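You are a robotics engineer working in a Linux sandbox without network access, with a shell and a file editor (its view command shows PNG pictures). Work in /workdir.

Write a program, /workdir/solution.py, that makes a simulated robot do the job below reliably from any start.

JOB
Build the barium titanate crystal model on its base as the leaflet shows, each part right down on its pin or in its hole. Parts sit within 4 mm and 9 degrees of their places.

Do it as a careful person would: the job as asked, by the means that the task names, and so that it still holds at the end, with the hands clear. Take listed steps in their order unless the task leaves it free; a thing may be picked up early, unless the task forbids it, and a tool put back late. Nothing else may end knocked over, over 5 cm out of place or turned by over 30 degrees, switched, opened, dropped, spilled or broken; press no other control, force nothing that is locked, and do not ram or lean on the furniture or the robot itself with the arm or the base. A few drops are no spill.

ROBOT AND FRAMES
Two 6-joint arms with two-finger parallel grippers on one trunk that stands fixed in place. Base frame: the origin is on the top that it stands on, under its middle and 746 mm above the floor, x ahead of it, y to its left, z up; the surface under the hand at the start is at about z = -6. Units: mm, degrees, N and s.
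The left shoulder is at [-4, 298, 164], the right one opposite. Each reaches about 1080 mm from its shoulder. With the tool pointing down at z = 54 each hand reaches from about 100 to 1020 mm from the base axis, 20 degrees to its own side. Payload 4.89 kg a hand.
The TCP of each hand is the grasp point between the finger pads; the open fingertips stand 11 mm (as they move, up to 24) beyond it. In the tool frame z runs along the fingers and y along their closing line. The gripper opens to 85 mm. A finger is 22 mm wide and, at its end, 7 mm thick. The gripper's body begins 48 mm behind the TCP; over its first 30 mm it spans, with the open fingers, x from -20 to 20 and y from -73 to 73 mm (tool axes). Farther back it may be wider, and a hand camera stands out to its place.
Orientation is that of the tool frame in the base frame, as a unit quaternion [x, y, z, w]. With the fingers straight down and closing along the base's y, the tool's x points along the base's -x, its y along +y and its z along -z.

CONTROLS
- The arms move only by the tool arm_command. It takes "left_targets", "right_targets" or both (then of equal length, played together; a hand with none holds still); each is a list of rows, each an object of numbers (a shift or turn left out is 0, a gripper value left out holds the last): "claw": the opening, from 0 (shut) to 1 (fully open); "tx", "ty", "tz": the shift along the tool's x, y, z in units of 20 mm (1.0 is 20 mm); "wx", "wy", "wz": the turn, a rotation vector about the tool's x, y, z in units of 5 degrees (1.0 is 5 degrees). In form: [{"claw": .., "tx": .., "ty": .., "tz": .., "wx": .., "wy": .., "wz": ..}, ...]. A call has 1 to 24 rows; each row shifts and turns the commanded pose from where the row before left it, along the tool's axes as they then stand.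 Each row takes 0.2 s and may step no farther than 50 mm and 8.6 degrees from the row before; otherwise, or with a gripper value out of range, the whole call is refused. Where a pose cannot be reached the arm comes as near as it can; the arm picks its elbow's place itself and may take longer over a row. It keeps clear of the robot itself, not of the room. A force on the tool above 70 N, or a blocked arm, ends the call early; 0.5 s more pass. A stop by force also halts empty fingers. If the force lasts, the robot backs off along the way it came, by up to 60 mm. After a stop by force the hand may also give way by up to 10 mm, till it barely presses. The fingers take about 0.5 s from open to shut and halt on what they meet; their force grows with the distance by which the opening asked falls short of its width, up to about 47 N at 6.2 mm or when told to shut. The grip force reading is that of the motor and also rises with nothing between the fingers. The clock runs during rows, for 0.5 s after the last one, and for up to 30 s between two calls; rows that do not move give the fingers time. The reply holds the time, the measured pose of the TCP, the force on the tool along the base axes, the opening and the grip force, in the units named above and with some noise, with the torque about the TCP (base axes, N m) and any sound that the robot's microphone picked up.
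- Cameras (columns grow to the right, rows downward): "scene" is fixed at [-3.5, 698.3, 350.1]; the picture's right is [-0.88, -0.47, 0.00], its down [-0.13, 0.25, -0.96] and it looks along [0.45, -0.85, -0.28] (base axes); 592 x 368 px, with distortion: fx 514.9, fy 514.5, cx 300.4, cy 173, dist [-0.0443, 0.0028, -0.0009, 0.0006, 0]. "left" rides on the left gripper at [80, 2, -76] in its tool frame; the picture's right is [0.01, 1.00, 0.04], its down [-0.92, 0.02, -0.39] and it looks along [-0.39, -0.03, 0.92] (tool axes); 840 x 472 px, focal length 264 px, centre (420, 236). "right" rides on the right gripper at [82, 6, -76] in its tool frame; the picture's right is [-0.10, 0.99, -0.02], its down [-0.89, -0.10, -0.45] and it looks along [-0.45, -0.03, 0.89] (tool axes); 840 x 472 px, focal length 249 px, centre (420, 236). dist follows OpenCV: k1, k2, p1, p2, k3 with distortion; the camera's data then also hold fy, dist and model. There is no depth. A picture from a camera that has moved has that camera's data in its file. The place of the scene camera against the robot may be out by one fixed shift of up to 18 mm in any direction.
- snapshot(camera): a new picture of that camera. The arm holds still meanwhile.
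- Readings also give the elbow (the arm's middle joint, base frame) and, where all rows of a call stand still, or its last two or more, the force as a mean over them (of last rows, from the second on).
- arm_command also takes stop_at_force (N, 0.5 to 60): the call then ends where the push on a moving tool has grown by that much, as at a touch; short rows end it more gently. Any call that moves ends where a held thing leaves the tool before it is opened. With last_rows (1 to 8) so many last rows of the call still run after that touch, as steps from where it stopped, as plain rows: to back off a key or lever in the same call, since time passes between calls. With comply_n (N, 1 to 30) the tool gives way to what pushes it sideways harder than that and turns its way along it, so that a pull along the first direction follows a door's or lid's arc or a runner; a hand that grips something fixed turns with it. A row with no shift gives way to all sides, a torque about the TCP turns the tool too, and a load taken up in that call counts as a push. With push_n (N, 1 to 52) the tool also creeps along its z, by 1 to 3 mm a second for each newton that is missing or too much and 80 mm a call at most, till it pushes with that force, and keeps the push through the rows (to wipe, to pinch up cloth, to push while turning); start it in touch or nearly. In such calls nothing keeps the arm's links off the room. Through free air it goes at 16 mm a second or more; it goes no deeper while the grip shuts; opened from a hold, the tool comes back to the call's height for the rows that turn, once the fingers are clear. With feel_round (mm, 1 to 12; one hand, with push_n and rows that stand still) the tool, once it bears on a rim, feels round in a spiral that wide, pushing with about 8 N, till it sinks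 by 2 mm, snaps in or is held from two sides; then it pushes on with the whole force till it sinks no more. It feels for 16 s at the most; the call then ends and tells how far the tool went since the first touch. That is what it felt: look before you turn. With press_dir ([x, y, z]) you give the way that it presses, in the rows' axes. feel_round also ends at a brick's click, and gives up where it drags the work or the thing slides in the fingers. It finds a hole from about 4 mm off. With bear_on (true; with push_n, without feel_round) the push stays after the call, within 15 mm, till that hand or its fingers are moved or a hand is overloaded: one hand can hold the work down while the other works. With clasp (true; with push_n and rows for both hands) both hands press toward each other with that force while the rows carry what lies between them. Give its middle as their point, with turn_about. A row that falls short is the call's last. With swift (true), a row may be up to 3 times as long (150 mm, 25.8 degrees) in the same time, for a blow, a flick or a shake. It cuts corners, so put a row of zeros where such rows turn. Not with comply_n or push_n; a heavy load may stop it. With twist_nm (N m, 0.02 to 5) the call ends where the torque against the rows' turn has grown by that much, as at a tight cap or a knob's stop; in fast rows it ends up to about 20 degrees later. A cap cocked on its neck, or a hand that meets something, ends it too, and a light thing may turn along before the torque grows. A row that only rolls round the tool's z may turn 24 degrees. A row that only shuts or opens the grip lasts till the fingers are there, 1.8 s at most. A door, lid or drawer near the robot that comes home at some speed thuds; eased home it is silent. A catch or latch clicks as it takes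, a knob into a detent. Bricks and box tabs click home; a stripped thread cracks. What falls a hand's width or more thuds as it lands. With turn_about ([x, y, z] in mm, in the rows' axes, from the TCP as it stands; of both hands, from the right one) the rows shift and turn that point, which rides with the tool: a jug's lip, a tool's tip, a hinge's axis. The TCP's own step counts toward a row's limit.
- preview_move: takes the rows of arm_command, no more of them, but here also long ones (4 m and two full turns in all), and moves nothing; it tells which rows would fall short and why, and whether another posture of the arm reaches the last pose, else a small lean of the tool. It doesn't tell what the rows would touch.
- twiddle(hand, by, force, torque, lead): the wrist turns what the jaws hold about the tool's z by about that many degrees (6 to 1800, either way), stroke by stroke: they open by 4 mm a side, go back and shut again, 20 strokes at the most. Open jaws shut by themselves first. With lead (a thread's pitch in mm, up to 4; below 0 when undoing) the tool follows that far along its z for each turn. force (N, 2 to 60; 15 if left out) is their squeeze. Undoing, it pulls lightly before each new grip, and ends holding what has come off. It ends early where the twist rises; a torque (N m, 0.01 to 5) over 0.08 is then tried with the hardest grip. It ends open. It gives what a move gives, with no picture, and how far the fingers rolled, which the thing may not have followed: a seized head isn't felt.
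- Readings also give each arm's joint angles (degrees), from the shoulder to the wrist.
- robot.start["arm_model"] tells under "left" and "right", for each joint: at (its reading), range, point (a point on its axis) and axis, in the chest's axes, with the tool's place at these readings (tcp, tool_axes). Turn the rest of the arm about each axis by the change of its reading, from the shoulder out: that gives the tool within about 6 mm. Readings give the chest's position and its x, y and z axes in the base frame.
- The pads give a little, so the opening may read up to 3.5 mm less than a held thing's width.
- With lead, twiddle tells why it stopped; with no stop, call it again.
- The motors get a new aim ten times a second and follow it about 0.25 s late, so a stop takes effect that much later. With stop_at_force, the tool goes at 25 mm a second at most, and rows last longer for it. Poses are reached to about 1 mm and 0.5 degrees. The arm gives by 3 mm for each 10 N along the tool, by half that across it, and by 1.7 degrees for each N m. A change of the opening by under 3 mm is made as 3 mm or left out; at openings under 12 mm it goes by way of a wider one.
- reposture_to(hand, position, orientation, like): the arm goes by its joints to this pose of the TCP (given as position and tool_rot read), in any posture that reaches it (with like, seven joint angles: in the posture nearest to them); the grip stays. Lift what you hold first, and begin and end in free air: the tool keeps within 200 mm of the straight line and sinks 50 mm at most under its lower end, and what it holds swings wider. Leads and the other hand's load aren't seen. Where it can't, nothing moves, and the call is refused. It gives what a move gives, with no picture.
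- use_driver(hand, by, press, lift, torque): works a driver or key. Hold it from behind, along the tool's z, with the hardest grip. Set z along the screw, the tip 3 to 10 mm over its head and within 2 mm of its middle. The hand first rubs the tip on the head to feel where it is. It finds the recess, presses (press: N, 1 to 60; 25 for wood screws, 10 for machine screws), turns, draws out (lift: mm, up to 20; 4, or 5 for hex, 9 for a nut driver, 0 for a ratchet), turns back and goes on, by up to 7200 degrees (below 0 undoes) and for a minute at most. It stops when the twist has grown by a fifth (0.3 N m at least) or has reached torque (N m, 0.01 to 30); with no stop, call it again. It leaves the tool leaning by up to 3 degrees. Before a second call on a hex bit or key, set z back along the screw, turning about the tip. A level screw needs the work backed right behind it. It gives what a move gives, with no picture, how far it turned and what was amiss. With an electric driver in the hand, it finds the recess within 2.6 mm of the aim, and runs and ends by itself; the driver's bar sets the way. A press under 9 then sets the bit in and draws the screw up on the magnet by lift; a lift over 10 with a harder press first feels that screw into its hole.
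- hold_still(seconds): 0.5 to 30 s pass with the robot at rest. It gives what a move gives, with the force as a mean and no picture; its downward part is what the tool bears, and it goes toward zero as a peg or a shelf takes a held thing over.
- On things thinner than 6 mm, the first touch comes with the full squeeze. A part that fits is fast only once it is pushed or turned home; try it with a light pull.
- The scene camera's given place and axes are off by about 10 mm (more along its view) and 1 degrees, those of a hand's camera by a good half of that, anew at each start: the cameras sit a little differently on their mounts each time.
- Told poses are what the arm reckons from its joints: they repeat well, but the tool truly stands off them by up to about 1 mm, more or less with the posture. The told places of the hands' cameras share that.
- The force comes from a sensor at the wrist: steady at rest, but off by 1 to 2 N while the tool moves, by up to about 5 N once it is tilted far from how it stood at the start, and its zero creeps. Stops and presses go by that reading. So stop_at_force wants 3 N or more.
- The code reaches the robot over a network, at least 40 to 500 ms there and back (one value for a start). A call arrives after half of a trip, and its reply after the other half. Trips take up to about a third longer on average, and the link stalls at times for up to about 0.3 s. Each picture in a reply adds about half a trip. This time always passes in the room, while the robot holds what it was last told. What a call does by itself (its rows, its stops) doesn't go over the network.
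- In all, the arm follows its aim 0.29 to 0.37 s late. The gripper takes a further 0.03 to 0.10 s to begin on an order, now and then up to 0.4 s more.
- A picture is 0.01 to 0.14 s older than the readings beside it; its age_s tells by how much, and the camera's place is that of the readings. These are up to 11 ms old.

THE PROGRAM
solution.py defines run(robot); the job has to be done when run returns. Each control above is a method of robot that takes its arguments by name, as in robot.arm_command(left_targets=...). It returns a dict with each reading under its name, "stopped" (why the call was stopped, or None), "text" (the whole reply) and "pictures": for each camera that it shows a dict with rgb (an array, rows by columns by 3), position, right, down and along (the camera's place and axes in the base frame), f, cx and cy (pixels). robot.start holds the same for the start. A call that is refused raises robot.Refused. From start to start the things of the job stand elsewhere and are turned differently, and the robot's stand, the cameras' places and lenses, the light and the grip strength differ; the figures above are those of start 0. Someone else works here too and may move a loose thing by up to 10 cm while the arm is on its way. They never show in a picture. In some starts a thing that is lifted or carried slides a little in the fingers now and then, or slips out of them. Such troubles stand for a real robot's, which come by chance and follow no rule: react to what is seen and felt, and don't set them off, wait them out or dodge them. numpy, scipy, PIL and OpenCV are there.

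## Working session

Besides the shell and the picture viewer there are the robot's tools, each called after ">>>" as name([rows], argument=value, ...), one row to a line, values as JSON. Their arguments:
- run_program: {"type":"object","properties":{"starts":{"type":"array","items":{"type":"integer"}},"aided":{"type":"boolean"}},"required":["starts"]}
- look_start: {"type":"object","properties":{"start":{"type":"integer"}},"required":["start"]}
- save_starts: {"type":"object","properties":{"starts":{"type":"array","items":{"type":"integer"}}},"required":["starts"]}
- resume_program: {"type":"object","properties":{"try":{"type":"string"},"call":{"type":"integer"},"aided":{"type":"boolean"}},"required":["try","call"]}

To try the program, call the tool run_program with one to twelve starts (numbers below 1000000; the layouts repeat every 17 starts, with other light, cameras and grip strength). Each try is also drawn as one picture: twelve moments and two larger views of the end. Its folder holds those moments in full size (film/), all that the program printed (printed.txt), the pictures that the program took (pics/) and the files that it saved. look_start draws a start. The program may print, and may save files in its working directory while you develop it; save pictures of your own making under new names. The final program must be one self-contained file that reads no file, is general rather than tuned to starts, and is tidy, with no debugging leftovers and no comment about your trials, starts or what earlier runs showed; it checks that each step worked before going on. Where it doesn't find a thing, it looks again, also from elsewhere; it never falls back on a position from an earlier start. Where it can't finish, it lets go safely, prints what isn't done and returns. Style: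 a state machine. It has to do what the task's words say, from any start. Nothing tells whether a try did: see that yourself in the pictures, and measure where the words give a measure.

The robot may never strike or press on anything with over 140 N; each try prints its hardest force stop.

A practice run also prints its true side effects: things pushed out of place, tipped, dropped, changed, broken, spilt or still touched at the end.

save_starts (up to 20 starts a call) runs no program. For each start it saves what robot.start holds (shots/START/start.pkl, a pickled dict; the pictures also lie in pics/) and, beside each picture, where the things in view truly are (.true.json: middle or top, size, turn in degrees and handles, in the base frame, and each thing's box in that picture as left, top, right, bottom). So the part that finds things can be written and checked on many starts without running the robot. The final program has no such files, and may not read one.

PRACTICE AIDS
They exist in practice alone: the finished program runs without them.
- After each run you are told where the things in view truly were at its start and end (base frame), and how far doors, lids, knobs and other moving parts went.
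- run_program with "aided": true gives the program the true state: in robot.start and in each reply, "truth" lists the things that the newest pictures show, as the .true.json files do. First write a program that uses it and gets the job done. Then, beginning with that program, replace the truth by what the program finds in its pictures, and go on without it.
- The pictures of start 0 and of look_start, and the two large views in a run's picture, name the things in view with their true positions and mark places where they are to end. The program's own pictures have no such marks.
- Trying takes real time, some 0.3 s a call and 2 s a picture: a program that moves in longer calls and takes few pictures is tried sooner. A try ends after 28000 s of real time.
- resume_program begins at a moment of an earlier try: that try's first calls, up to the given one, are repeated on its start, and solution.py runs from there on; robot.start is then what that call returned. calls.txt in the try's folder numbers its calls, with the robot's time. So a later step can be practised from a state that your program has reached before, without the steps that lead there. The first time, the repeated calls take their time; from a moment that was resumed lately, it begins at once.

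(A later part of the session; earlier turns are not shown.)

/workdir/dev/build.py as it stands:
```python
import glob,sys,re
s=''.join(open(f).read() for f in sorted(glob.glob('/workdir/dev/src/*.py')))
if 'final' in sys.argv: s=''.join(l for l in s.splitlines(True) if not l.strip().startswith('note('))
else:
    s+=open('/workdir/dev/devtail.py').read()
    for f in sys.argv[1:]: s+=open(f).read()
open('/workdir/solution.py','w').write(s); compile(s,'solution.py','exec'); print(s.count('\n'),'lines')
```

```bash
cd /workdir && sed -n 292,380p runs/028_start366/out.txt | cut -c1-170
```

```text
[214] right 4 t 372.80 [ 233.93 -560.28  171.66] err [ 1.07  0.08 -0.36] [-0.01  0.11  0.29] F [ 0.1 -0.1  1.7] w 44.40 None 
[215] sighted stalked red ball [-0.42  0.53 -0.04] 0.58 81 15.00 [ 0.  0. -1.] 44.16
[215] neighbours st0.65 st0.78 co0.55 co0.63 co0.71
[215] == GRASP 7 #47 cpu 88
[216] right 13 t 378.40 [ 233.92 -559.24   87.71] err [ 0.38 -0.36 -0.71] [ 0.03 -0.26  0.29] F [0.1 0.1 0.3] w 44.40 None 
[217] right 2 t 380.00 [ 234.03 -559.35   87.5 ] err [ 0.27 -0.25 -0.1 ] [ 0.02 -0.18  0.2 ] F [0.1 0.4 1.7] w 27.60 None 
[218] right 5 t 381.90 [ 234.08 -559.18  115.47] err [ 0.22 -0.12 -0.47] [ 0.02 -0.13  0.14] F [ 0.1 -0.3 -0.3] w 27.60 None 
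[218] == CARRY 7 #48 cpu 88
[220] right 24 t 388.40 [ 315.72 -266.51  400.22] err [ 1.18  0.61 -0.02] [-0.04  0.2   0.17] F [ 0.4 -0.5  0.6] w 27.60 None 
[221] right 15 t 392.20 [ 330.55 -213.29  130.22] err [ 1.25 -0.61 -0.12] [ 0.22 -0.03 -0.18] F [ 0.1 -0.1  1.2] w 26.00 None 
[221] == ALIGN 7 #49 cpu 89
[223] left 11 t 396.80 [429.95 -77.66  80.06] err [-0.15 -0.14 -0.16] [ 0.08 -0.06 -0.08] F [0.4 1.5 0.1] w 19.60 None 
[225] base [-0.14  0.14  0.08] 0.98 132 [-1.2   0.02 -0.53] 0.97 141
[225] poor 0.22
[227] left 16 t 403.40 [299.76 -45.96  88.61] err [ 0.04  0.26 -0.61] [ 0.23 -0.13 -0.09] F [0.7 0.7 0.4] w 19.60 None 
[229] base [ 0.07 -0.06  0.04] 0.98 135 [-0.66 -0.08 -0.64] 0.98 138
[229] load [  0.38  -0.79 -33.33] [-0.09  0.4  -0.  ] 0.47 160
[229] !! the stalked red ball can't be made out in the fingers 
[229] == RECOVER 7 #50 cpu 101
[231] right 5 t 417.20 [ 330.92 -213.47  155.19] err [ 0.38  0.47 -0.59] [ 0.04  0.1  -0.12] F [ 0.1 -0.5  0.6] w 26.00 None 
[231] == CARRY 7 #51 cpu 101
[233] right 3 t 419.00 [ 330.51 -213.22  130.34] err [ 0.49 -0.08  0.26] [ 0.22 -0.03 -0.  ] F [-0.2  0.6  1. ] w 26.00 None 
[233] == ALIGN 7 #52 cpu 101
[235] base [-0.07  0.05 -0.02] 0.98 133 [-0.72  0.06 -0.67] 0.98 137
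[235] poor 0.23
[237] left 16 t 426.80 [429.26 -77.18  80.28] err [ 0.14  0.08 -0.38] [ 0.2  -0.06  0.13] F [0.7 2.  0.2] w 19.60 None 
[239] base [ 0.03 -0.08  0.01] 0.98 134 [-0.88 -0.34 -0.7 ] 0.97 140
[239] load [  0.14  -1.   -33.19] [-0.02 -0.08 -0.  ] 0.46 158
[239] !! the stalked red ball can't be made out in the fingers 
[239] == RECOVER 7 #53 cpu 114
[241] right 5 t 441.10 [ 330.66 -213.24  155.42] err [ 0.14 -0.26 -0.52] [0.04 0.1  0.  ] F [-0.6 -0.2  0.1] w 26.00 None 
[241] == CARRY 7 #54 cpu 114
[243] right 3 t 442.80 [ 330.47 -213.25  130.33] err [ 0.63 -0.15 -0.33] [-0.35 -0.03  0.  ] F [ 0.  -0.2  0.4] w 26.00 None 
[243] == ALIGN 7 #55 cpu 114
[245] left 1 t 445.30 [429.36 -77.47  80.19] err [-0.06  0.37 -0.19] [ 0.08 -0.06  0.13] F [0.4 1.9 0.2] w 19.60 None 
[247] base [-0.02 -0.25  0.03] 0.96 135 [-0.89 -0.19 -0.76] 0.98 141
[247] poor 0.25
[249] left 16 t 451.90 [299.09 -45.81  88.69] err [0.11 0.81 0.31] [-0.23  0.08 -0.16] F [0.6 0.8 0.2] w 19.60 None 
[251] base [-0.03  0.08 -0.01] 0.98 132 [-0.76  0.31 -0.61] 0.98 138
[251] load [  0.17  -0.29 -33.63] [-0.45 -0.35 -0.  ] 0.43 158
[251] !! the stalked red ball can't be made out in the fingers 
[251] == RECOVER 7 #56 cpu 126
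[253] right 5 t 466.30 [ 330.66 -213.3   155.23] err [ 0.34 -0.1  -0.63] [-0.13 -0.02  0.  ] F [-0.7 -0.1 -0.2] w 26.00 None 
[253] == CARRY 7 #57 cpu 127
[255] right 3 t 468.10 [ 330.45 -213.44  130.35] err [0.65 0.04 0.05] [-0.24 -0.03 -0.  ] F [-0.3 -0.2  0.5] w 26.00 None 
[255] == ALIGN 7 #58 cpu 127
[257] left 16 t 473.90 [429.34 -77.51  80.26] err [-0.34  0.01 -0.36] [-0.13 -0.09 -0.05] F [0.6 1.7 0.3] w 19.60 None 
[259] base [ 0.06  0.01 -0.03] 0.98 133 [-0.98  0.31 -0.73] 0.97 139
[259] poor 0.23
[261] left 16 t 480.40 [299.16 -45.81  88.71] err [-0.06  0.51  0.19] [ 0.28 -0.09 -0.2 ] F [1.  0.7 0.2] w 19.60 None 
[263] base [0.02 0.01 0.07] 0.98 133 [-0.62  0.27 -0.44] 0.98 139
[263] load [ -0.01  -1.02 -33.56] [-0.17  0.07 -0.  ] 0.44 157
[263] !! the stalked red ball can't be made out in the fingers 
[263] == RECOVER 7 #59 cpu 139
[265] right 5 t 494.90 [ 330.64 -213.43  155.36] err [ 0.06  0.03 -0.36] [ 0.18  0.21 -0.  ] F [0.1 0.2 0.4] w 26.00 None 
[265] == LAY_DOWN 7 #60 cpu 139
[267] right 16 t 499.50 [ 399.34 -522.54  119.73] err [-0.24 -0.06 -0.53] [-0.22  0.08 -0.34] F [0.4 0.1 0.9] w 26.00 None 
[268] right 15 t 503.50 [ 399.34 -522.54   84.73] err [-0.14  0.14 -0.03] [ 0.06 -0.29  0.17] F [-0.6 -0.1  1. ] w 26.00 None 
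[268] depth0 [-0.14  0.14 -3.03]
[269] right 2 t 505.00 [ 399.3  -522.5    84.72] err [-0.1   0.1   0.08] [ 0.04 -0.21  0.12] F [-0.6  0.   1.3] w 44.40 None 
[270] right 5 t 506.80 [ 399.27 -522.47  139.75] err [-0.47  0.17  0.45] [-0.03 -0.29  0.08] F [-0.1 -0.3  0.5] w 44.40 None 
[270] == SURVEY 7 #61 cpu 140
[272] right 12 t 510.40 [ 437.31 -477.77  249.88] err [ 0.69  0.37 -0.78] [-0.13  0.39 -0.02] F [ 0.3 -0.3  0.6] w 85.00 None 
[275] right 7 t 513.30 [ 346.66 -548.39  210.73] err [ 0.04  0.39 -0.13] [ 0.35 -0.01 -0.07] F [-0.3  0.   0.4] w 85.00 None 
[278] right 7 t 516.30 [ 494.05 -569.7   244.42] err [ 0.85  0.4  -0.42] [-0.09 -0.04  0.16] F [-0.1 -0.2  0.3] w 85.00 None 
[281] right 17 t 521.40 [ 521.68 -516.31  249.88] err [-0.18  0.01 -0.98] [ 0.08  0.24 -0.08] F [-0.6 -0.4  1.1] w 85.00 None 
[282] tray [ 293.   -441.02    5.88] 0.76
[282] [ 398.81 -522.34    5.88] 4 [('BallTray', 1), ('RodTray', -167)] lacking [] tilted
[282] == SURVEY 7 #62 cpu 143
[282] == APPROACH 7 #63 cpu 143
[284] right 6 t 527.10 [ 397.88 -521.98  171.82] err [ 0.62 -0.32 -0.42] [0.08 0.08 0.  ] F [0.5 0.1 1. ] w 44.40 None 
[285] sighted stalked red ball [-0.28 -0.21 -0.04] 0.67 81 -90.00 [ 0.  0. -1.] 44.16
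[285] == GRASP 7 #64 cpu 144
[286] right 13 t 532.50 [ 398.08 -522.76   87.47] err [ 0.92 -0.34  0.03] [ 0.12 -0.07 -0.01] F [-0.5  0.4  0.6] w 44.40 None 
[287] right 2 t 534.10 [ 398.36 -522.86   87.48] err [ 0.74 -0.24  0.52] [ 0.08 -0.05 -0.  ] F [0.2 0.3 1.4] w 27.60 None 
[288] right 5 t 536.00 [ 398.58 -523.17  115.64] err [-0.18  0.67 -0.84] [ 0.06 -0.04 -0.  ] F [-0.3 -0.4 -0.6] w 27.60 None 
[288] == CARRY 7 #65 cpu 144
[290] right 24 t 542.20 [ 332.96 -228.43  181.23] err [-0.56  0.43 -0.53] [-0.27  0.07  0.  ] F [ 0.3 -0.2  0.8] w 27.60 None 
[291] right 6 t 544.20 [ 329.32 -212.06  131.23] err [-0.02  0.06 -1.03] [-0.26  0.01  0.  ] F [-0.2  0.1  1.6] w 27.60 None 
[291] == ALIGN 7 #66 cpu 144
[293] left 7 t 548.00 [317.98 -78.96 118.28] err [ 0.42 -0.04 -0.28] [ 0.03  0.23 -0.05] F [ 0.4  0.7 -0.5] w 19.60 None 
[295] base [-0.01 -0.08 -0.01] 0.94 120 [-0.5   0.22 -0.42] 0.97 139
[295] load [-0.72  0.15 -1.41] [ 0.09 -0.65  0.01] 0.73 164
[295] == INSERT 7 #67 cpu 146
[296] right 15 t 553.00 [ 329.63 -212.15   94.82] err [0.37 0.35 3.58] [ 0.06  0.16 -0.01] F [-0.5  0.3  1.4] w 27.60 stopped in row 15 (right hand): the force on the too
[296] depth0 [0.37 0.35 0.58]
[298] left 18 t 559.00 [379.55 -44.36  57.23] err [ 0.05 -0.14 -0.83] [-0.41  0.24  0.04] F [1.1 2.  0.6] w 19.60 None 
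[300] base [0.02 0.25 0.1 ] 0.95 111 [-1.03  0.12 -0.66] 0.97 137
[300] load [-0.02 -0.1   0.25] [ 0.29 -0.15  0.01] 0.60 163
```

```bash
cd /workdir && cat tmp/h_slip3.py && cat dev/src/60_arm.py | sed -n 95,166p
```

```text
Builder.PATIENCE = 8
_slip = dict(done=set(), armed=False, rng=None)
_carry, _drive = Builder.carry, Rig.drive
def carry(self):
    n = SEATS.index(self.seat)
    if _slip['rng'] is None:
        _slip['rng'] = np.random.default_rng(int(abs(self.scene.base.origin.sum()) * 1000))
        _slip['plan'] = [int(_slip['rng'].choice(g)) for g in ([0,1,2,3,4,10,16,17,18,19], [5,6,7,8,9], [11,12,13,14,15])]
    _slip['armed'] = n in _slip['plan'] and n not in _slip['done']; _slip['done'].add(n); _slip['n'] = n
    return _carry(self)
def drive(self, hand, route):
    if not (_slip['armed'] and hand.hold): return _drive(self, hand, route)
    _slip['armed'] = False; w = hand.gripper.width + 14
    k = int(_slip['rng'].integers(2, len(route)))
    route = [*route, route[-1], route[-1], route[-1]]
    first = max(k + 3 - 24, 0)
    if first: hand.follow(route[:first])
    hand.follow([*route[first:k], *(p.opened(w) for p in route[k:k + 3])]); hand.open_to(0)
    print('DROP', _slip['n'], hand.load().kind.name, (hand.load(route[k + 1]).centre - self.scene.base.origin).round(), len(_DEV['calls']))
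    note('!! DROP', _slip['n'])
    raise Setback('slip')
Builder.carry, Rig.drive = carry, drive
                and clear(tool, trunk, own_margin + spare) and clear(tool, obstacles, margin))

    def between(self, start, goal, share):
        """A pose on the way from one to another that neither winds the wrist too far nor brings it too near."""
        def blend(value):
            return (1 - share) * value(start) + share * value(goal)

        yaw = blend(lambda pose: self.facing(pose) + self.twist(pose))
        axes = swing(-UP, blend(lambda pose: pose.axis)) @ tool_axes(yaw)
        pose = Gripper(blend(lambda pose: pose.origin), axes, goal.width)
        lack = min(self.radius(start), self.radius(goal), 280) - self.radius(pose)
        return off_columns(pose.moved(max(lack, 0) * heading(bearing(pose.wrist - self.foot))))

    def leg(self, start, goal, step=None):
        """Poses for the rows from one pose to another, easing in and out."""
        step = step or (30.0 if self.hold else 45.0)
        count = max(int(norm(goal.origin - start.origin) / step), 1)
        while count < 200:
            speeds = np.minimum((np.minimum(np.arange(count), np.arange(count)[::-1]) + 0.7) / 2.4, 1)
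            poses = [self.between(start, goal, share) for share in np.cumsum(speeds) / speeds.sum()]
            haste = max(max(norm(b.origin - a.origin) / step, norm(rotvec_of(a.axes.T @ b.axes)) / 8.2) / speed
                        for a, b, speed in zip([off_columns(start), *poses], poses, speeds))
            if haste <= 1:
                return poses if haste > 0.001 else []
            count = max(count + 1, int(haste * speeds.sum()))
        raise Setback(f"the {self.side} arm has no smooth way")

    def rows(self, poses):
        """The robot's argument that leads the commanded pose through some poses."""
        rows = []
        for last, pose in zip([self.aim, *poses], poses):
            steps = np.r_[(pose.origin - last.origin) @ last.axes / 20, rotvec_of(last.axes.T @ pose.axes) / 5]
            rows.append(dict(zip(("tx", "ty", "tz", "wx", "wy", "wz"), steps.tolist())))
            if pose.width != last.width:
                rows[-1]["claw"] = pose.width / MAX_WIDTH
        return {self.side + "_targets": rows}

    def can_follow(self, poses, descent=()):
        sample = poses[::-(len(poses) // (24 - len(descent)) + 1)][::-1]
        text = self.robot.preview_move(**self.rows([*sample, *descent]))["text"]
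        note("preview", text[:200], poses[-1].origin) if "fall short" in text else 0
        return "fall short" not in text

    def follow(self, poses, **options):
        """Play poses as rows. False if the tool was stopped on the way."""
        for first in range(0, len(poses), 24):
            chunk = poses[first:first + 24]
            reply = self.robot.arm_command(**self.rows(chunk), **options)
            self.read(reply)
            self.aim = chunk[-1]
            note(self.side, len(chunk), "t", reply["t"], self.aim.origin, "err", self.gripper.origin - self.aim.origin, rotvec_of(self.gripper.axes @ self.aim.axes.T), "F", self.force, "w", self.gripper.width, reply["stopped"], extras(reply))
            if reply["stopped"] is not None or norm(self.gripper.origin - self.aim.origin) > 6:
                self.track(1.0)
                return False
            self.track(0.3 if norm(self.force) < 3 else 0.1)
        return True

    def track(self, gain):
        """Draw the reckoned aim toward the readings, since the rows' small errors add up."""
        rotation = turn(gain * rotvec_of(self.gripper.axes @ self.aim.axes.T))
        self.aim = self.aim.moved(gain * (self.gripper.origin - self.aim.origin), rotation)

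    def go(self, goal, step=None, **options):
        return self.follow(self.leg(self.aim, goal, step), **options)

    def rise(self, height, step=12.0):
        return self.go(self.aim.moved(height * UP), step)

    def open_to(self, width):
        self.follow([self.aim.opened(width)] * 2)
```

```bash
cd /workdir && sed -e 's/k = int(_slip\[.rng.\].integers(2, len(route)))/k = int(_slip["rng"].integers(1, min(4, len(route))))/' -e 's/\[11,12,13,14,15\])\]/[11,12,13,14], [15])]/' tmp/h_slip3.py > tmp/h_slip4.py && diff tmp/h_slip3.py tmp/h_slip4.py | cut -c1-200; python dev/build.py tmp/h_slip4.py
```

```text
10c10
<         _slip['plan'] = [int(_slip['rng'].choice(g)) for g in ([0,1,2,3,4,10,16,17,18,19], [5,6,7,8,9], [11,12,13,14,15])]
---
>         _slip['plan'] = [int(_slip['rng'].choice(g)) for g in ([0,1,2,3,4,10,16,17,18,19], [5,6,7,8,9], [11,12,13,14], [15])]
16c16
<     k = int(_slip['rng'].integers(2, len(route)))
---
>     k = int(_slip["rng"].integers(1, min(4, len(route))))
2327 lines
```

>>> run_program(starts=[204,206,208,209,212,348], aided=true)

```text
start 204: the program ran to its end; ended at 1891 s after 1299 calls; force stops 0; side effects: none; picture: runs/029_start204/film.png
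truly, at the start (base frame, mm): crystal model base middle [344.0, -85.0, 12.0], turned -90.0 degrees; green ball middle [235.0, 273.0, 20.0], turned -36.0 degrees; green ball middle [289.0, 253.0, 20.0], turned -168.0 degrees; corner rod middle [245.0, -411.0, 59.0], turned -99.0 degrees; green ball middle [217.0, 212.0, 20.0], turned 51.0 degrees; green ball middle [318.0, 184.0, 20.0], turned 60.0 degrees; corner rod middle [299.0, -413.0, 59.0], turned -134.0 degrees; green ball middle [236.0, 137.0, 20.0], turned -59.0 degrees; green ball middle [306.0, 138.0, 20.0], turned -27.0 degrees; corner rod middle [350.0, -392.0, 59.0], turned 59.0 degrees; green ball middle [237.0, 69.0, 20.0], turned 38.0 degrees; green ball middle [307.0, 69.0, 20.0], turned -97.0 degrees; corner rod middle [426.0, -401.0, 60.0], turned -94.0 degrees; stalked red ball middle [242.0, -466.0, 47.0], turned 173.0 degrees; stalked red ball middle [291.0, -452.0, 47.0], turned -66.0 degrees; stalked red ball middle [337.0, -452.0, 47.0], turned -102.0 degrees
truly, at the end (base frame, mm): crystal model base middle [347.0, -83.0, 12.0], turned -91.0 degrees; green ball middle [235.0, 273.0, 20.0], turned -36.0 degrees; green ball middle [288.0, -140.0, 31.0], turned 178.0 degrees; corner rod middle [245.0, -411.0, 59.0], turned -99.0 degrees; green ball middle [217.0, 212.0, 20.0], turned 51.0 degrees; green ball middle [318.0, 184.0, 20.0], turned 60.0 degrees; corner rod middle [299.0, -413.0, 59.0], turned -134.0 degrees; green ball middle [404.0, -142.0, 31.0], turned -59.0 degrees; green ball middle [306.0, 138.0, 20.0], turned -27.0 degrees; corner rod middle [350.0, -392.0, 59.0], turned 59.0 degrees; green ball middle [406.0, -25.0, 31.0], turned 36.0 degrees; green ball middle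 [289.0, -23.0, 31.0], turned -97.0 degrees; corner rod middle [426.0, -401.0, 60.0], turned -94.0 degrees; stalked red ball middle [346.0, -141.0, 60.0], turned 128.0 degrees; stalked red ball middle [347.0, -24.0, 60.0], turned -141.0 degrees; stalked red ball middle [368.0, -633.0, 4.0], turned 89.0 degrees
DROP 0 drilled red ball [ 37. 166.  74.] 73
carry: slip
DROP 6 stalked red ball [  -9. -369.  112.] 230
carry: slip
shove: no stalked red ball is within reach
shove: no stalked red ball is within reach
shove: no stalked red ball is within reach
shove: no stalked red ball is within reach
shove: no stalked red ball is within reach
shove: no stalked red ball is within reach
shove: no stalked red ball is within reach
shove: no stalked red ball is within reach
shove: no stalked red ball is within reach
Not fitted: stalked red ball, blue centre ball, drilled red ball, corner rod, corner rod, corner rod, corner rod, square frame, green ball, green ball, green ball, green ball

start 206: the program ran to its end; ended at 1480 s after 762 calls; force stops 0; side effects: none; picture: runs/029_start206/film.png
truly, at the start (base frame, mm): crystal model base middle [353.0, -24.0, 13.0], turned -88.0 degrees; green ball middle [192.0, 312.0, 21.0], turned -163.0 degrees; green ball middle [249.0, 338.0, 21.0], turned -22.0 degrees; corner rod middle [275.0, -347.0, 60.0], turned -87.0 degrees; green ball middle [190.0, 263.0, 21.0], turned 45.0 degrees; green ball middle [246.0, 256.0, 21.0], turned 2.0 degrees; corner rod middle [331.0, -344.0, 60.0], turned -87.0 degrees; green ball middle [215.0, 183.0, 21.0], turned 133.0 degrees; green ball middle [267.0, 206.0, 21.0], turned -93.0 degrees; corner rod middle [388.0, -341.0, 60.0], turned 163.0 degrees;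 green ball middle [222.0, 113.0, 21.0], turned -154.0 degrees; green ball middle [284.0, 157.0, 21.0], turned 52.0 degrees; corner rod middle [433.0, -353.0, 58.0], turned 31.0 degrees; stalked red ball middle [277.0, -408.0, 49.0], turned -87.0 degrees; stalked red ball middle [334.0, -406.0, 49.0], turned -87.0 degrees; stalked red ball middle [373.0, -422.0, 47.0], turned 81.0 degrees
truly, at the end (base frame, mm): crystal model base middle [353.0, -24.0, 13.0], turned -88.0 degrees; green ball middle [293.0, 31.0, 145.0], turned -104.0 degrees; green ball middle [412.0, -78.0, 145.0], turned -22.0 degrees; corner rod middle [298.0, -83.0, 86.0], turned -102.0 degrees; green ball middle [297.0, -83.0, 145.0], turned 63.0 degrees; green ball middle [298.0, -83.0, 31.0], turned -29.0 degrees; corner rod middle [408.0, 35.0, 86.0], turned -87.0 degrees; green ball middle [408.0, 35.0, 31.0], turned 148.0 degrees; green ball middle [294.0, 31.0, 31.0], turned -48.0 degrees; corner rod middle [412.0, -78.0, 86.0], turned 163.0 degrees; green ball middle [412.0, -78.0, 31.0], turned -153.0 degrees; green ball middle [409.0, 35.0, 145.0], turned 6.0 degrees; corner rod middle [294.0, 31.0, 86.0], turned 75.0 degrees; stalked red ball middle [409.0, -22.0, 60.0], turned -117.0 degrees; stalked red ball middle [296.0, -26.0, 60.0], turned -52.0 degrees; stalked red ball middle [351.0, 33.0, 60.0], turned 81.0 degrees
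grasp: the fingers met something beside the green ball
DROP 6 stalked red ball [ -19. -382.  162.] 225
carry: slip
DROP 13 corner rod [  80. -330.  157.] 430
carry: slip
DROP 15 square frame [   1. -215.  144.] 592
carry: slip
DROP 18 green ball [-162.  287.  110.] 683
carry: slip
The model is built.

start 208: the program ran to its end; ended at 1185 s after 603 calls; force stops 0; side effects: none; picture: runs/029_start208/film.png
truly, at the start (base frame, mm): crystal model base middle [367.0, -128.0, 17.0], turned -97.0 degrees; green ball middle [272.0, 249.0, 25.0], turned 47.0 degrees; green ball middle [337.0, 245.0, 25.0], turned 45.0 degrees; corner rod middle [223.0, -440.0, 63.0], turned -154.0 degrees; green ball middle [277.0, 203.0, 25.0], turned 55.0 degrees; green ball middle [347.0, 198.0, 25.0], turned 86.0 degrees; corner rod middle [272.0, -459.0, 63.0], turned -70.0 degrees; green ball middle [273.0, 135.0, 25.0], turned 54.0 degrees; green ball middle [342.0, 130.0, 25.0], turned -84.0 degrees; corner rod middle [299.0, -474.0, 63.0], turned 99.0 degrees; green ball middle [268.0, 67.0, 25.0], turned -90.0 degrees; green ball middle [338.0, 63.0, 25.0], turned -86.0 degrees; corner rod middle [368.0, -465.0, 65.0], turned -95.0 degrees; stalked red ball middle [170.0, -513.0, 52.0], turned -173.0 degrees; stalked red ball middle [247.0, -518.0, 54.0], turned -95.0 degrees; stalked red ball middle [305.0, -523.0, 54.0], turned -95.0 degrees
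truly, at the end (base frame, mm): crystal model base middle [366.0, -128.0, 17.0], turned -97.0 degrees; green ball middle [302.0, -179.0, 152.0], turned 0.0 degrees; green ball middle [417.0, -192.0, 152.0], turned 15.0 degrees; corner rod middle [302.0, -179.0, 91.0], turned 176.0 degrees; green ball middle [316.0, -64.0, 152.0], turned 107.0 degrees; green ball middle [431.0, -77.0, 152.0], turned 131.0 degrees; corner rod middle [316.0, -63.0, 91.0], turned -71.0 degrees; green ball middle [316.0, -63.0, 36.0], turned 68.0 degrees; green ball middle [431.0, -77.0, 36.0], turned -85.0 degrees; corner rod middle [416.0, -193.0, 91.0], turned 113.0 degrees; green ball middle [417.0, -193.0, 36.0], turned -89.0 degrees; green ball middle [302.0, -179.0, 36.0], turned -86.0 degrees; corner rod middle [431.0, -77.0, 91.0], turned -105.0 degrees; stalked red ball middle [308.0, -121.0, 65.0], turned 172.0 degrees; stalked red ball middle [359.0, -186.0, 65.0], turned -110.0 degrees; stalked red ball middle [373.0, -70.0, 65.0], turned -50.0 degrees
DROP 9 blue centre ball [ 60. 268. 131.] 260
carry: slip
DROP 11 corner rod [   2. -337.  160.] 330
carry: slip
DROP 15 square frame [ -75. -223.  146.] 433
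carry: slip
DROP 18 green ball [-89. 331. 138.] 526
carry: slip
The model is built.

start 209: the program ran to its end; ended at 1107 s after 642 calls; force stops 0; side effects: none; picture: runs/029_start209/film.png
truly, at the start (base frame, mm): crystal model base middle [302.0, -35.0, 17.0], turned -81.0 degrees; green ball middle [431.0, -370.0, 25.0], turned -178.0 degrees; green ball middle [381.0, -387.0, 25.0], turned -130.0 degrees; corner rod middle [397.0, 276.0, 65.0], turned -140.0 degrees; green ball middle [417.0, -321.0, 25.0], turned -128.0 degrees; green ball middle [361.0, -319.0, 25.0], turned 174.0 degrees; corner rod middle [325.0, 284.0, 67.0], turned 100.0 degrees; green ball middle [384.0, -263.0, 25.0], turned -43.0 degrees; green ball middle [335.0, -264.0, 25.0], turned 0.0 degrees; corner rod middle [266.0, 274.0, 67.0], turned 100.0 degrees; green ball middle [396.0, -207.0, 25.0], turned 16.0 degrees; green ball middle [323.0, -195.0, 25.0], turned -161.0 degrees; corner rod middle [207.0, 264.0, 67.0], turned 100.0 degrees; stalked red ball middle [350.0, 368.0, 53.0], turned 180.0 degrees; stalked red ball middle [323.0, 331.0, 53.0], turned -49.0 degrees; stalked red ball middle [255.0, 338.0, 55.0], turned 100.0 degrees
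truly, at the end (base frame, mm): crystal model base middle [302.0, -35.0, 17.0], turned -82.0 degrees; green ball middle [234.0, 16.0, 157.0], turned 122.0 degrees; green ball middle [353.0, 34.0, 36.0], turned -131.0 degrees; corner rod middle [353.0, 33.0, 94.0], turned -140.0 degrees; green ball middle [252.0, -103.0, 36.0], turned -98.0 degrees; green ball middle [353.0, 34.0, 157.0], turned 159.0 degrees; corner rod middle [251.0, -103.0, 94.0], turned -76.0 degrees; green ball middle [370.0, -85.0, 157.0], turned -73.0 degrees; green ball middle [234.0, 16.0, 36.0], turned 15.0 degrees; corner rod middle [370.0, -85.0, 94.0], turned 100.0 degrees; green ball middle [251.0, -103.0, 157.0], turned -43.0 degrees; green ball middle [370.0, -85.0, 36.0], turned -161.0 degrees; corner rod middle [234.0, 16.0, 94.0], turned 54.0 degrees; stalked red ball middle [362.0, -26.0, 66.0], turned 165.0 degrees; stalked red ball middle [311.0, -94.0, 66.0], turned -4.0 degrees; stalked red ball middle [293.0, 25.0, 66.0], turned 145.0 degrees
DROP 4 green ball [  59. -285.   70.] 156
carry: slip
DROP 9 blue centre ball [ -23. -273.  182.] 292
carry: slip
DROP 12 corner rod [ 23. 319. 192.] 378
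carry: slip
DROP 15 square frame [  6. 210.  90.] 500
carry: slip
The model is built.

start 212: the program ran to its end; ended at 2040 s after 988 calls; force stops 0; side effects: none; picture: runs/029_start212/film.png
truly, at the start (base frame, mm): crystal model base middle [340.0, -148.0, 12.0], turned -94.0 degrees; green ball middle [231.0, 215.0, 20.0], turned -110.0 degrees; green ball middle [304.0, 207.0, 20.0], turned 133.0 degrees; green ball middle [250.0, 174.0, 20.0], turned -68.0 degrees; green ball middle [322.0, 159.0, 20.0], turned 77.0 degrees; corner rod middle [254.0, -439.0, 60.0], turned -99.0 degrees; green ball middle [257.0, 88.0, 20.0], turned 60.0 degrees; green ball middle [315.0, 112.0, 20.0], turned 107.0 degrees; corner rod middle [333.0, -442.0, 58.0], turned -166.0 degrees; green ball middle [262.0, 21.0, 20.0], turned 176.0 degrees; green ball middle [337.0, 44.0, 20.0], turned 115.0 degrees; corner rod middle [367.0, -457.0, 60.0], turned -99.0 degrees; stalked red ball middle [353.0, -497.0, 47.0], turned -125.0 degrees; drilled red ball middle [401.0, 197.0, 17.0], turned -52.0 degrees; drilled red ball middle [404.0, 50.0, 17.0], turned -76.0 degrees; blue centre ball middle [398.0, 153.0, 60.0], turned -102.0 degrees
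truly, at the end (base frame, mm): crystal model base middle [341.0, -149.0, 12.0], turned -94.0 degrees; green ball middle [231.0, 215.0, 20.0], turned -110.0 degrees; green ball middle [304.0, 206.0, 20.0], turned 133.0 degrees; corner rod middle [395.0, -489.0, 0.0], turned 170.0 degrees; green ball middle [250.0, 174.0, 20.0], turned -68.0 degrees; green ball middle [280.0, -202.0, 31.0], turned 138.0 degrees; corner rod middle [403.0, -95.0, 86.0], turned 146.0 degrees; green ball middle [394.0, -210.0, 31.0], turned 65.0 degrees; green ball middle [315.0, 111.0, 20.0], turned 107.0 degrees; corner rod middle [288.0, -88.0, 86.0], turned -166.0 degrees; green ball middle [403.0, -95.0, 31.0], turned 177.0 degrees; green ball middle [288.0, -88.0, 31.0], turned 71.0 degrees; corner rod middle [394.0, -210.0, 86.0], turned -100.0 degrees; stalked red ball middle [337.0, -206.0, 59.0], turned 111.0 degrees; stalked red ball middle [345.0, -91.0, 59.0], turned -129.0 degrees; stalked red ball middle [284.0, -145.0, 59.0], turned -110.0 degrees
DROP 2 green ball [-80. 229.  76.] 111
carry: slip
DROP 5 stalked red ball [ -57. -363.  102.] 199
carry: slip
DROP 14 corner rod [  19. -358.  108.] 474
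carry: slip
shove: no corner rod is within reach
shove: no corner rod is within reach
shove: no corner rod is within reach
shove: no corner rod is within reach
Not fitted: corner rod, square frame, green ball, green ball, green ball, green ball

start 348: the program ran to its end; ended at 814 s after 373 calls; force stops 0; side effects: none; picture: runs/029_start348/film.png
truly, at the start (base frame, mm): crystal model base middle [340.0, -148.0, 12.0], turned -94.0 degrees; green ball middle [231.0, 215.0, 20.0], turned -110.0 degrees; green ball middle [304.0, 207.0, 20.0], turned 133.0 degrees; corner rod middle [197.0, -430.0, 60.0], turned -99.0 degrees; green ball middle [250.0, 174.0, 20.0], turned -68.0 degrees; green ball middle [322.0, 159.0, 20.0], turned 77.0 degrees; corner rod middle [254.0, -439.0, 60.0], turned -99.0 degrees; green ball middle [257.0, 88.0, 20.0], turned 60.0 degrees; green ball middle [315.0, 112.0, 20.0], turned 107.0 degrees; corner rod middle [333.0, -442.0, 58.0], turned -166.0 degrees; green ball middle [262.0, 21.0, 20.0], turned 176.0 degrees; green ball middle [337.0, 44.0, 20.0], turned 115.0 degrees; corner rod middle [367.0, -457.0, 60.0], turned -99.0 degrees; stalked red ball middle [187.0, -492.0, 49.0], turned -99.0 degrees; stalked red ball middle [244.0, -500.0, 49.0], turned -99.0 degrees; stalked red ball middle [284.0, -511.0, 47.0], turned -69.0 degrees
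truly, at the end (base frame, mm): crystal model base middle [340.0, -148.0, 12.0], turned -94.0 degrees; green ball middle [230.0, 215.0, 20.0], turned -110.0 degrees; green ball middle [304.0, 207.0, 20.0], turned 133.0 degrees; corner rod middle [197.0, -430.0, 60.0], turned -99.0 degrees; green ball middle [250.0, 174.0, 20.0], turned -68.0 degrees; green ball middle [279.0, -202.0, 31.0], turned 137.0 degrees; corner rod middle [254.0, -439.0, 60.0], turned -99.0 degrees; green ball middle [402.0, -95.0, 31.0], turned 60.0 degrees; green ball middle [315.0, 112.0, 20.0], turned 107.0 degrees; corner rod middle [333.0, -442.0, 58.0], turned -166.0 degrees; green ball middle [394.0, -210.0, 31.0], turned 177.0 degrees; green ball middle [287.0, -87.0, 31.0], turned 49.0 degrees; corner rod middle [367.0, -457.0, 60.0], turned -99.0 degrees; stalked red ball middle [336.0, -206.0, 59.0], turned 111.0 degrees; stalked red ball middle [345.0, -91.0, 59.0], turned -69.0 degrees; stalked red ball middle [172.0, -610.0, 5.0], turned 19.0 degrees
DROP 3 green ball [-20. 148.  40.] 132
carry: slip
DROP 5 stalked red ball [ -53. -354.  102.] 232
carry: slip
shove: no stalked red ball is within reach
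shove: no stalked red ball is within reach
shove: no stalked red ball is within reach
shove: no stalked red ball is within reach
shove: no stalked red ball is within reach
shove: no stalked red ball is within reach
shove: no stalked red ball is within reach
shove: no stalked red ball is within reach
shove: no stalked red ball is within reach
Not fitted: stalked red ball, blue centre ball, drilled red ball, corner rod, corner rod, corner rod, corner rod, square frame, green ball, green ball, green ball, green ball
```

```bash
cd /workdir; for s in 204 212 348; do echo "--- $s"; grep -E "wall|!!|lacking|evidence" runs/029_start$s/out.txt | awk '/wall/{print} /DROP (5|6|14)/{n++} n>=('$( [ $s = 212 ] && echo 2 || echo 1)'){print}' | cut -c1-190 | head -24; done; cat dev/t32.py
```

```text
--- 204
[6] wall 0.02 646.00 92
[6] wall 0.02 560.00 -89
[20] wall 0.02 642.00 92
[20] wall 0.02 564.00 -89
[36] wall 0.02 642.00 92
[36] wall 0.02 558.00 -89
[230] !! DROP 6
[230] !! slip 
[244] [ 337.1  -451.42    3.36] 4 [('BallTray', 0), ('RodTray', 176)] lacking ['stalked red ball'] tilted
[256] [312.56 172.57   3.36] 4 [('BallTray', 0), ('RodTray', 176)] lacking ['stalked red ball'] tilted
[268] [ 341.58 -351.08    3.36] 4 [('BallTray', 0), ('RodTray', 176)] lacking ['stalked red ball'] tilted
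[280] [346.54 -82.38  14.08] 4 [('BallTray', 0), ('RodTray', 176)] lacking ['stalked red ball'] tilted
[294] [146.54  47.62  -5.89] 4 [('BallTray', 0), ('RodTray', 176)] lacking ['stalked red ball'] tilted
[308] [ 146.54 -212.38   -5.89] 4 [('BallTray', 0), ('RodTray', 176)] lacking ['stalked red ball'] tilted
[320] [536.54 237.62  -5.89] 4 [('BallTray', 0), ('RodTray', 176)] lacking ['stalked red ball'] tilted
[332] [ 536.54 -402.38   -5.89] 4 [('BallTray', 0), ('RodTray', 176)] lacking ['stalked red ball'] tilted
[344] [346.54 397.62  -5.89] 4 [('BallTray', 0), ('RodTray', 176)] lacking ['stalked red ball'] tilted
[356] [ 346.54 -562.38   -5.89] 4 [('BallTray', 0), ('RodTray', 176)] lacking ['stalked red ball'] tilted
[394] !! no stalked red ball is within reach 
[409] [312.56 172.57   3.36] 4 [('BallTray', 0), ('RodTray', 176)] lacking ['stalked red ball'] tilted
[421] [ 341.58 -351.08    3.36] 4 [('BallTray', 0), ('RodTray', 176)] lacking ['stalked red ball'] tilted
[433] [346.59 -82.3   13.84] 4 [('BallTray', 0), ('RodTray', 176)] lacking ['stalked red ball'] tilted
[447] [146.59  47.7   -5.87] 4 [('BallTray', 0), ('RodTray', 176)] lacking ['stalked red ball'] tilted
[461] [ 146.59 -212.3    -5.87] 4 [('BallTray', 0), ('RodTray', 176)] lacking ['stalked red ball'] tilted
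--- 212
[6] wall 0.02 658.00 85
[6] wall 0.03 554.00 -94
[20] wall 0.02 658.00 87
[20] wall 0.03 556.00 -94
[34] wall 0.02 658.00 87
[34] wall 0.03 542.00 -93
[474] !! DROP 14
[474] !! slip 
[488] [ 355.1  -487.18    3.81] 4 [('BallTray', 4), ('RodTray', 171)] lacking [] tilted corner rod [ 382.41 -542.07    3.39] 88.0;
[507] [ 414.37 -527.28   -5.6 ] 4 [('BallTray', 4), ('RodTray', 171)] lacking [] tilted corner rod [ 403.64 -436.65    0.68] 90.0;
[526] [ 415.82 -529.49   -5.6 ] 4 [('BallTray', 4), ('RodTray', 171)] lacking [] tilted corner rod [ 404.96 -435.89    0.68] 90.0;
[545] [ 433.67 -559.36   -5.6 ] 4 [('BallTray', 4), ('RodTray', 171)] lacking [] tilted corner rod [ 384.22 -543.11    0.68] 90.0;
[565] [ 433.47 -559.32   -5.6 ] 4 [('BallTray', 4), ('RodTray', 171)] lacking ['corner rod'] tilted
[577] [328.93 125.61   3.81] 4 [('BallTray', 4), ('RodTray', 171)] lacking ['corner rod'] tilted
[589] [ 289.04 -401.15    3.81] 4 [('BallTray', 4), ('RodTray', 171)] lacking ['corner rod'] tilted
[603] [ 341.75 -148.78   14.69] 4 [('BallTray', 4), ('RodTray', 171)] lacking ['corner rod'] tilted
[619] [141.75 -18.78  -7.29] 4 [('BallTray', 4), ('RodTray', 171)] lacking ['corner rod'] tilted
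[631] [ 141.75 -278.78   -7.29] 4 [('BallTray', 4), ('RodTray', 171)] lacking ['corner rod'] tilted
[643] [531.75 171.22  -7.29] 4 [('BallTray', 4), ('RodTray', 171)] lacking ['corner rod'] tilted
[655] [ 531.75 -468.78   -7.29] 4 [('BallTray', 4), ('RodTray', 171)] lacking [] tilted corner rod [ 403.61 -436.88   -1.01] 90.0;
[655] !! no corner rod is within reach 
[668] [ 393.45 -490.51   -7.29] 4 [('BallTray', 4), ('RodTray', 171)] lacking ['corner rod'] tilted
[680] [328.93 125.61   3.81] 4 [('BallTray', 4), ('RodTray', 171)] lacking ['corner rod'] tilted
[692] [ 289.04 -401.15    3.81] 4 [('BallTray', 4), ('RodTray', 171)] lacking ['corner rod'] tilted
--- 348
[6] wall 0.02 660.00 85
[6] wall 0.02 546.00 -93
[20] wall 0.02 660.00 85
[20] wall 0.02 542.00 -93
[34] wall 0.02 660.00 85
[34] wall 0.02 540.00 -93
[232] !! DROP 5
[232] !! slip 
[246] evidence stalked red ball [ 179.68 -637.56    8.76] 0.81
[246] [ 292.81 -483.17    4.29] 4 [('BallTray', 4), ('RodTray', 171)] lacking [] tilted stalked red ball [ 160.74 -568.8    -0.92] 82.4;
[309] !! no stalked red ball is within reach 
[316] evidence stalked red ball [ 179.41 -638.08    8.32] 0.78
[316] [ 171.94 -610.12   -5.39] 2 [('BallTray', 4), ('RodTray', 171)] lacking [] tilted stalked red ball [ 161.22 -569.43   -2.06] 81.5;
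[316] !! no stalked red ball is within reach 
[327] evidence stalked red ball [ 179.55 -637.89    8.39] 0.80
[327] [ 172.18 -610.71   -5.39] 2 [('BallTray', 4), ('RodTray', 171)] lacking [] tilted stalked red ball [ 160.91 -569.22   -1.54] 81.9;
[327] !! no stalked red ball is within reach 
[334] evidence stalked red ball [ 179.38 -637.66    8.55] 0.81
[334] [ 172.04 -610.5    -5.39] 2 [('BallTray', 4), ('RodTray', 171)] lacking [] tilted stalked red ball [ 165.51 -567.1    12.26] 92.8;
[334] !! no stalked red ball is within reach 
[341] evidence stalked red ball [ 179.31 -638.55    7.08] 0.56
[341] [ 173.81 -609.43   -5.39] 2 [('BallTray', 4), ('RodTray', 171)] lacking [] tilted stalked red ball [ 163.74 -568.63    9.05] 91.5;
[341] !! no stalked red ball is within reach 
[348] evidence stalked red ball [ 178.68 -638.93    6.3 ] 0.71
exec(open('dev/util.py').read())
note=lambda *a:0
R=Replay('runs/'+sys.argv[1]); b=R.state(int(sys.argv[2])); rig=b.rig; sc=b.scene; b.seat=sc.next_seat()
def nm(o): return getattr(getattr(o,'kind',0),'name',type(o).__name__)+(str(sc.room.index(o)) if o in sc.room else '')
for p in sc.wanted():
    print(p.kind.name,p.origin,p.level(p.kind.length),{nm(o):round(float(clearance([p],[o])),1) for o in sc.obstacles(p) if clearance([p],[o])<25})
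    out=[]
    for c,g in grasp_options(rig,p):
        if g.hand.links(g.pose) is None or not clear(g.hand.bodies(g.pose),[p],LEAST_GAP): continue
        cl=[(round(float(clearance([g.pose,g.pose.opened(g.width)],[o],10)),1),nm(o)) for o in sc.obstacles(p)]
        out.append((min(cl),g.hand.side,g.pose.origin.round(),g.pose.axis,round(g.pose.width)))
    out.sort(key=lambda x:-x[0][0])
    for o in out[:5]: print('  ',*o)
```

```bash
cd /workdir && python - <<'EOF'
import cv2,numpy as np
ims=[cv2.imread(f'runs/029_start{s}/film.png')[600:1000,640:] for s in (204,212,348)]
cv2.imwrite('tmp/a.png',np.hstack(ims))
EOF
```

```text
(no output)
```

View /workdir/tmp/a.png

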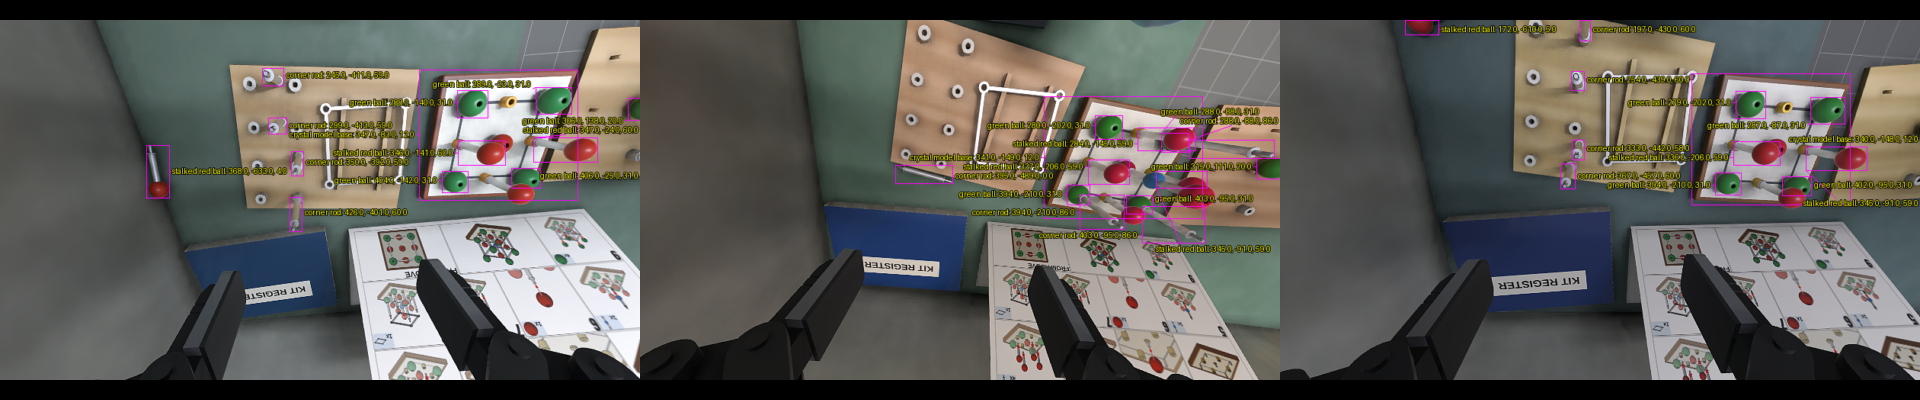

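```bash
cd /workdir && python dev/build.py final && awk -F'[][]' '$2>=488 && $2<=553' runs/029_start212/out.txt | grep -v -E "w 85.00|preview|fallen|rod \[.*\] [0-9.]+ 0\.[34]" | cut -c1-215 | head -70
```

```text
2237 lines
[488] tray [ 288.45 -401.48    3.81] 0.84
[488] rod [ 391.83 -488.33    5.27] 88.03 0.58 494
[488] [ 355.1  -487.18    3.81] 4 [('BallTray', 4), ('RodTray', 171)] lacking [] tilted corner rod [ 382.41 -542.07    3.39] 88.0;
[488] == SURVEY 14 #115 cpu 212
[488] == APPROACH 14 #116 cpu 212
[488] == SHOVE 14 #117 cpu 218
[490] right 5 t 963.70 [ 414.98 -419.74   77.04] err [-0.38 -0.86  0.66] [-0.    0.25  0.18] F [ 0.3 -1.1  1.6] w 0.00 None {'hardest press of base, trunk or arm so far': '77 N', 'stops so far': 1}
[490] shove corner rod [ 391.83 -488.33    5.27] [ 22.54 -38.95   0.  ]
[491] right 22 t 969.30 [ 414.98 -419.74   16.04] err [ 0.32 -0.06  3.76] [-0.27 -0.19  0.2 ] F [ 0.1 -0.8  2.3] w 0.00 stopped in row 21 (right hand): the force on the tool changed by as much as was asked; the comm
[492] right 1 t 970.40 [ 415.3  -419.8    21.99] err [-0.2   0.1  -0.39] [-0. -0. -0.] F [-0.2 -0.8  1.5] w 0.00 None {'hardest press of base, trunk or arm so far': '77 N', 'stops so far': 1}
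[493] right 12 t 973.80 [ 437.78 -458.72   21.87] err [-0.28  0.02 -0.47] [0.01 0.11 0.  ] F [-3.   0.4  2.5] w 0.00 None {'hardest press of base, trunk or arm so far': '77 N', 'stops so far': 1}
[494] right 5 t 975.70 [ 435.74 -455.26   21.83] err [ 0.56 -0.44 -0.23] [-0.   -0.01 -0.  ] F [-0.1 -1.5  1.7] w 0.00 None {'hardest press of base, trunk or arm so far': '77 N', 'stops so far': 1}
[495] right 7 t 977.90 [ 435.91 -455.39   76.76] err [ 0.89 -0.11 -0.46] [-0.   -0.01 -0.  ] F [-0.4 -1.3  1.1] w 0.00 None {'hardest press of base, trunk or arm so far': '77 N', 'stops so far': 1}
[495] == SURVEY 14 #118 cpu 226
[507] tray [ 288.06 -401.6     3.81] 0.80
[507] rod [ 393.68 -490.32    0.68] 90.00 0.66 493
[507] [ 414.37 -527.28   -5.6 ] 4 [('BallTray', 4), ('RodTray', 171)] lacking [] tilted corner rod [ 403.64 -436.65    0.68] 90.0;
[507] == SURVEY 14 #119 cpu 235
[507] == APPROACH 14 #120 cpu 235
[507] == SHOVE 14 #121 cpu 239
[509] right 16 t 1015.20 [ 411.71 -420.86   77.04] err [-0.11 -0.74  0.06] [ 0.07 -0.03 -0.05] F [-0.4 -1.2  1.7] w 0.00 None {'hardest press of base, trunk or arm so far': '77 N', 'stops so far': 1}
[509] shove corner rod [ 393.68 -490.32    0.68] [ 22.15 -39.17   0.  ]
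[510] right 22 t 1020.80 [ 411.71 -420.86   16.04] err [-1.11 -0.34  3.66] [0.19 0.07 0.07] F [ 0.4 -1.2  2.4] w 0.00 stopped in row 21 (right hand): the force on the tool changed by as much as was asked; the comman
[511] right 1 t 1021.90 [ 410.6  -421.2    21.92] err [-0.1   0.2  -0.32] [ 0. -0. -0.] F [-0.2 -1.5  1.4] w 0.00 None {'hardest press of base, trunk or arm so far': '77 N', 'stops so far': 1}
[512] right 12 t 1025.20 [ 432.72 -460.31   21.82] err [ 0.88 -0.29  0.68] [ 0. -0. -0.] F [-0.1 -0.8  1.6] w 0.00 None {'hardest press of base, trunk or arm so far': '77 N', 'stops so far': 1}
[513] right 4 t 1026.90 [ 431.01 -456.92   22.03] err [-0.21  0.02  0.47] [ 0. -0. -0.] F [ 0.  -1.2  1.3] w 0.00 None {'hardest press of base, trunk or arm so far': '77 N', 'stops so far': 1}
[514] right 7 t 1029.20 [ 430.95 -456.91   77.17] err [-0.25  0.31 -0.37] [ 0. -0. -0.] F [-0.1 -1.4  1. ] w 0.00 None {'hardest press of base, trunk or arm so far': '77 N', 'stops so far': 1}
[514] == SURVEY 14 #122 cpu 243
[526] tray [ 288.63 -401.75    3.81] 0.80
[526] rod [ 394.69 -489.5     0.68] 90.00 0.59 504
[526] [ 415.82 -529.49   -5.6 ] 4 [('BallTray', 4), ('RodTray', 171)] lacking [] tilted corner rod [ 404.96 -435.89    0.68] 90.0;
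[526] == SURVEY 14 #123 cpu 253
[526] == APPROACH 14 #124 cpu 253
[526] == SHOVE 14 #125 cpu 257
[528] right 8 t 1061.90 [ 418.91 -421.25   77.04] err [-0.11 -0.25 -0.04] [-0.2  -0.07  0.16] F [ 0.  -1.2  1.5] w 0.00 None {'hardest press of base, trunk or arm so far': '77 N', 'stops so far': 1}
[528] shove corner rod [ 394.69 -489.5     0.68] [ 38.98 -69.86   0.  ]
[529] right 21 t 1067.40 [ 418.91 -421.25   16.04] err [-0.41 -0.15  3.66] [-0.08 -0.08  0.27] F [ 0.1 -1.2  2.6] w 0.00 stopped in row 20 (right hand): the force on the tool changed by as much as was asked; the com
[530] right 1 t 1068.50 [ 418.5  -421.4    21.98] err [-0.1   0.1  -0.38] [-0. -0. -0.] F [-0.2 -1.2  1.3] w 0.00 None {'hardest press of base, trunk or arm so far': '77 N', 'stops so far': 1}
[531] right 19 t 1073.20 [ 457.45 -491.23   21.87] err [0.25 0.23 0.43] [ 0.    0.24 -0.35] F [-2.7  0.   1.4] w 0.00 None {'hardest press of base, trunk or arm so far': '77 N', 'stops so far': 1}
[532] right 5 t 1075.10 [ 455.53 -487.71   21.91] err [ 0.27 -0.49  0.19] [-0.02  0.1  -0.43] F [-0.5 -1.4  1.5] w 0.00 None {'hardest press of base, trunk or arm so far': '77 N', 'stops so far': 1}
[533] right 7 t 1077.40 [ 455.61 -487.86   76.97] err [ 0.09 -0.14  0.53] [-0.01  0.07 -0.3 ] F [-0.2 -1.3  1.1] w 0.00 None {'hardest press of base, trunk or arm so far': '77 N', 'stops so far': 1}
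[533] == SURVEY 14 #126 cpu 259
[545] tray [ 287.54 -401.17    3.81] 0.80
[545] rod [ 394.44 -489.49    0.68] 90.00 0.59 508
[545] [ 433.67 -559.36   -5.6 ] 4 [('BallTray', 4), ('RodTray', 171)] lacking [] tilted corner rod [ 384.22 -543.11    0.68] 90.0;
[545] == SURVEY 14 #127 cpu 268
[545] == APPROACH 14 #128 cpu 268
[545] == SHOVE 14 #129 cpu 272
[547] right 15 t 1111.50 [ 415.71 -420.67   75.82] err [ 0.09 -0.73  0.38] [-0.23  0.02  0.24] F [ 0.  -2.1  1.6] w 0.00 None {'hardest press of base, trunk or arm so far': '77 N', 'stops so far': 1}
[547] shove corner rod [ 394.44 -489.49    0.68] [ 39.03 -69.83   0.  ]
[548] right 22 t 1117.00 [ 415.71 -420.67   14.82] err [0.19 0.07 3.68] [-0.23  0.02  0.24] F [-0.1 -1.8  2.4] w 0.00 stopped in row 20 (right hand): the force on the tool changed by as much as was asked; the comman
[549] right 1 t 1118.10 [ 415.9  -420.6    20.72] err [-0.2   0.   -0.22] [ 0. -0. -0.] F [ 0.  -1.8  1.5] w 0.00 None {'hardest press of base, trunk or arm so far': '77 N', 'stops so far': 1}
[550] right 19 t 1122.80 [ 454.87 -490.43   20.65] err [-0.27 -0.07  0.15] [ 0. -0. -0.] F [-0.3 -1.6  1.2] w 0.00 None {'hardest press of base, trunk or arm so far': '77 N', 'stops so far': 1}
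[551] right 5 t 1124.70 [ 452.84 -486.96   20.7 ] err [-0.24 -0.54 -0.1 ] [ 0. -0. -0.] F [-0.3 -1.6  1.4] w 0.00 None {'hardest press of base, trunk or arm so far': '77 N', 'stops so far': 1}
[552] right 7 t 1127.00 [ 452.77 -487.12   75.67] err [-0.47 -0.28 -0.27] [ 0. -0. -0.] F [-0.2 -1.6  1.2] w 0.00 None {'hardest press of base, trunk or arm so far': '77 N', 'stops so far': 1}
[552] == SURVEY 14 #130 cpu 275
```

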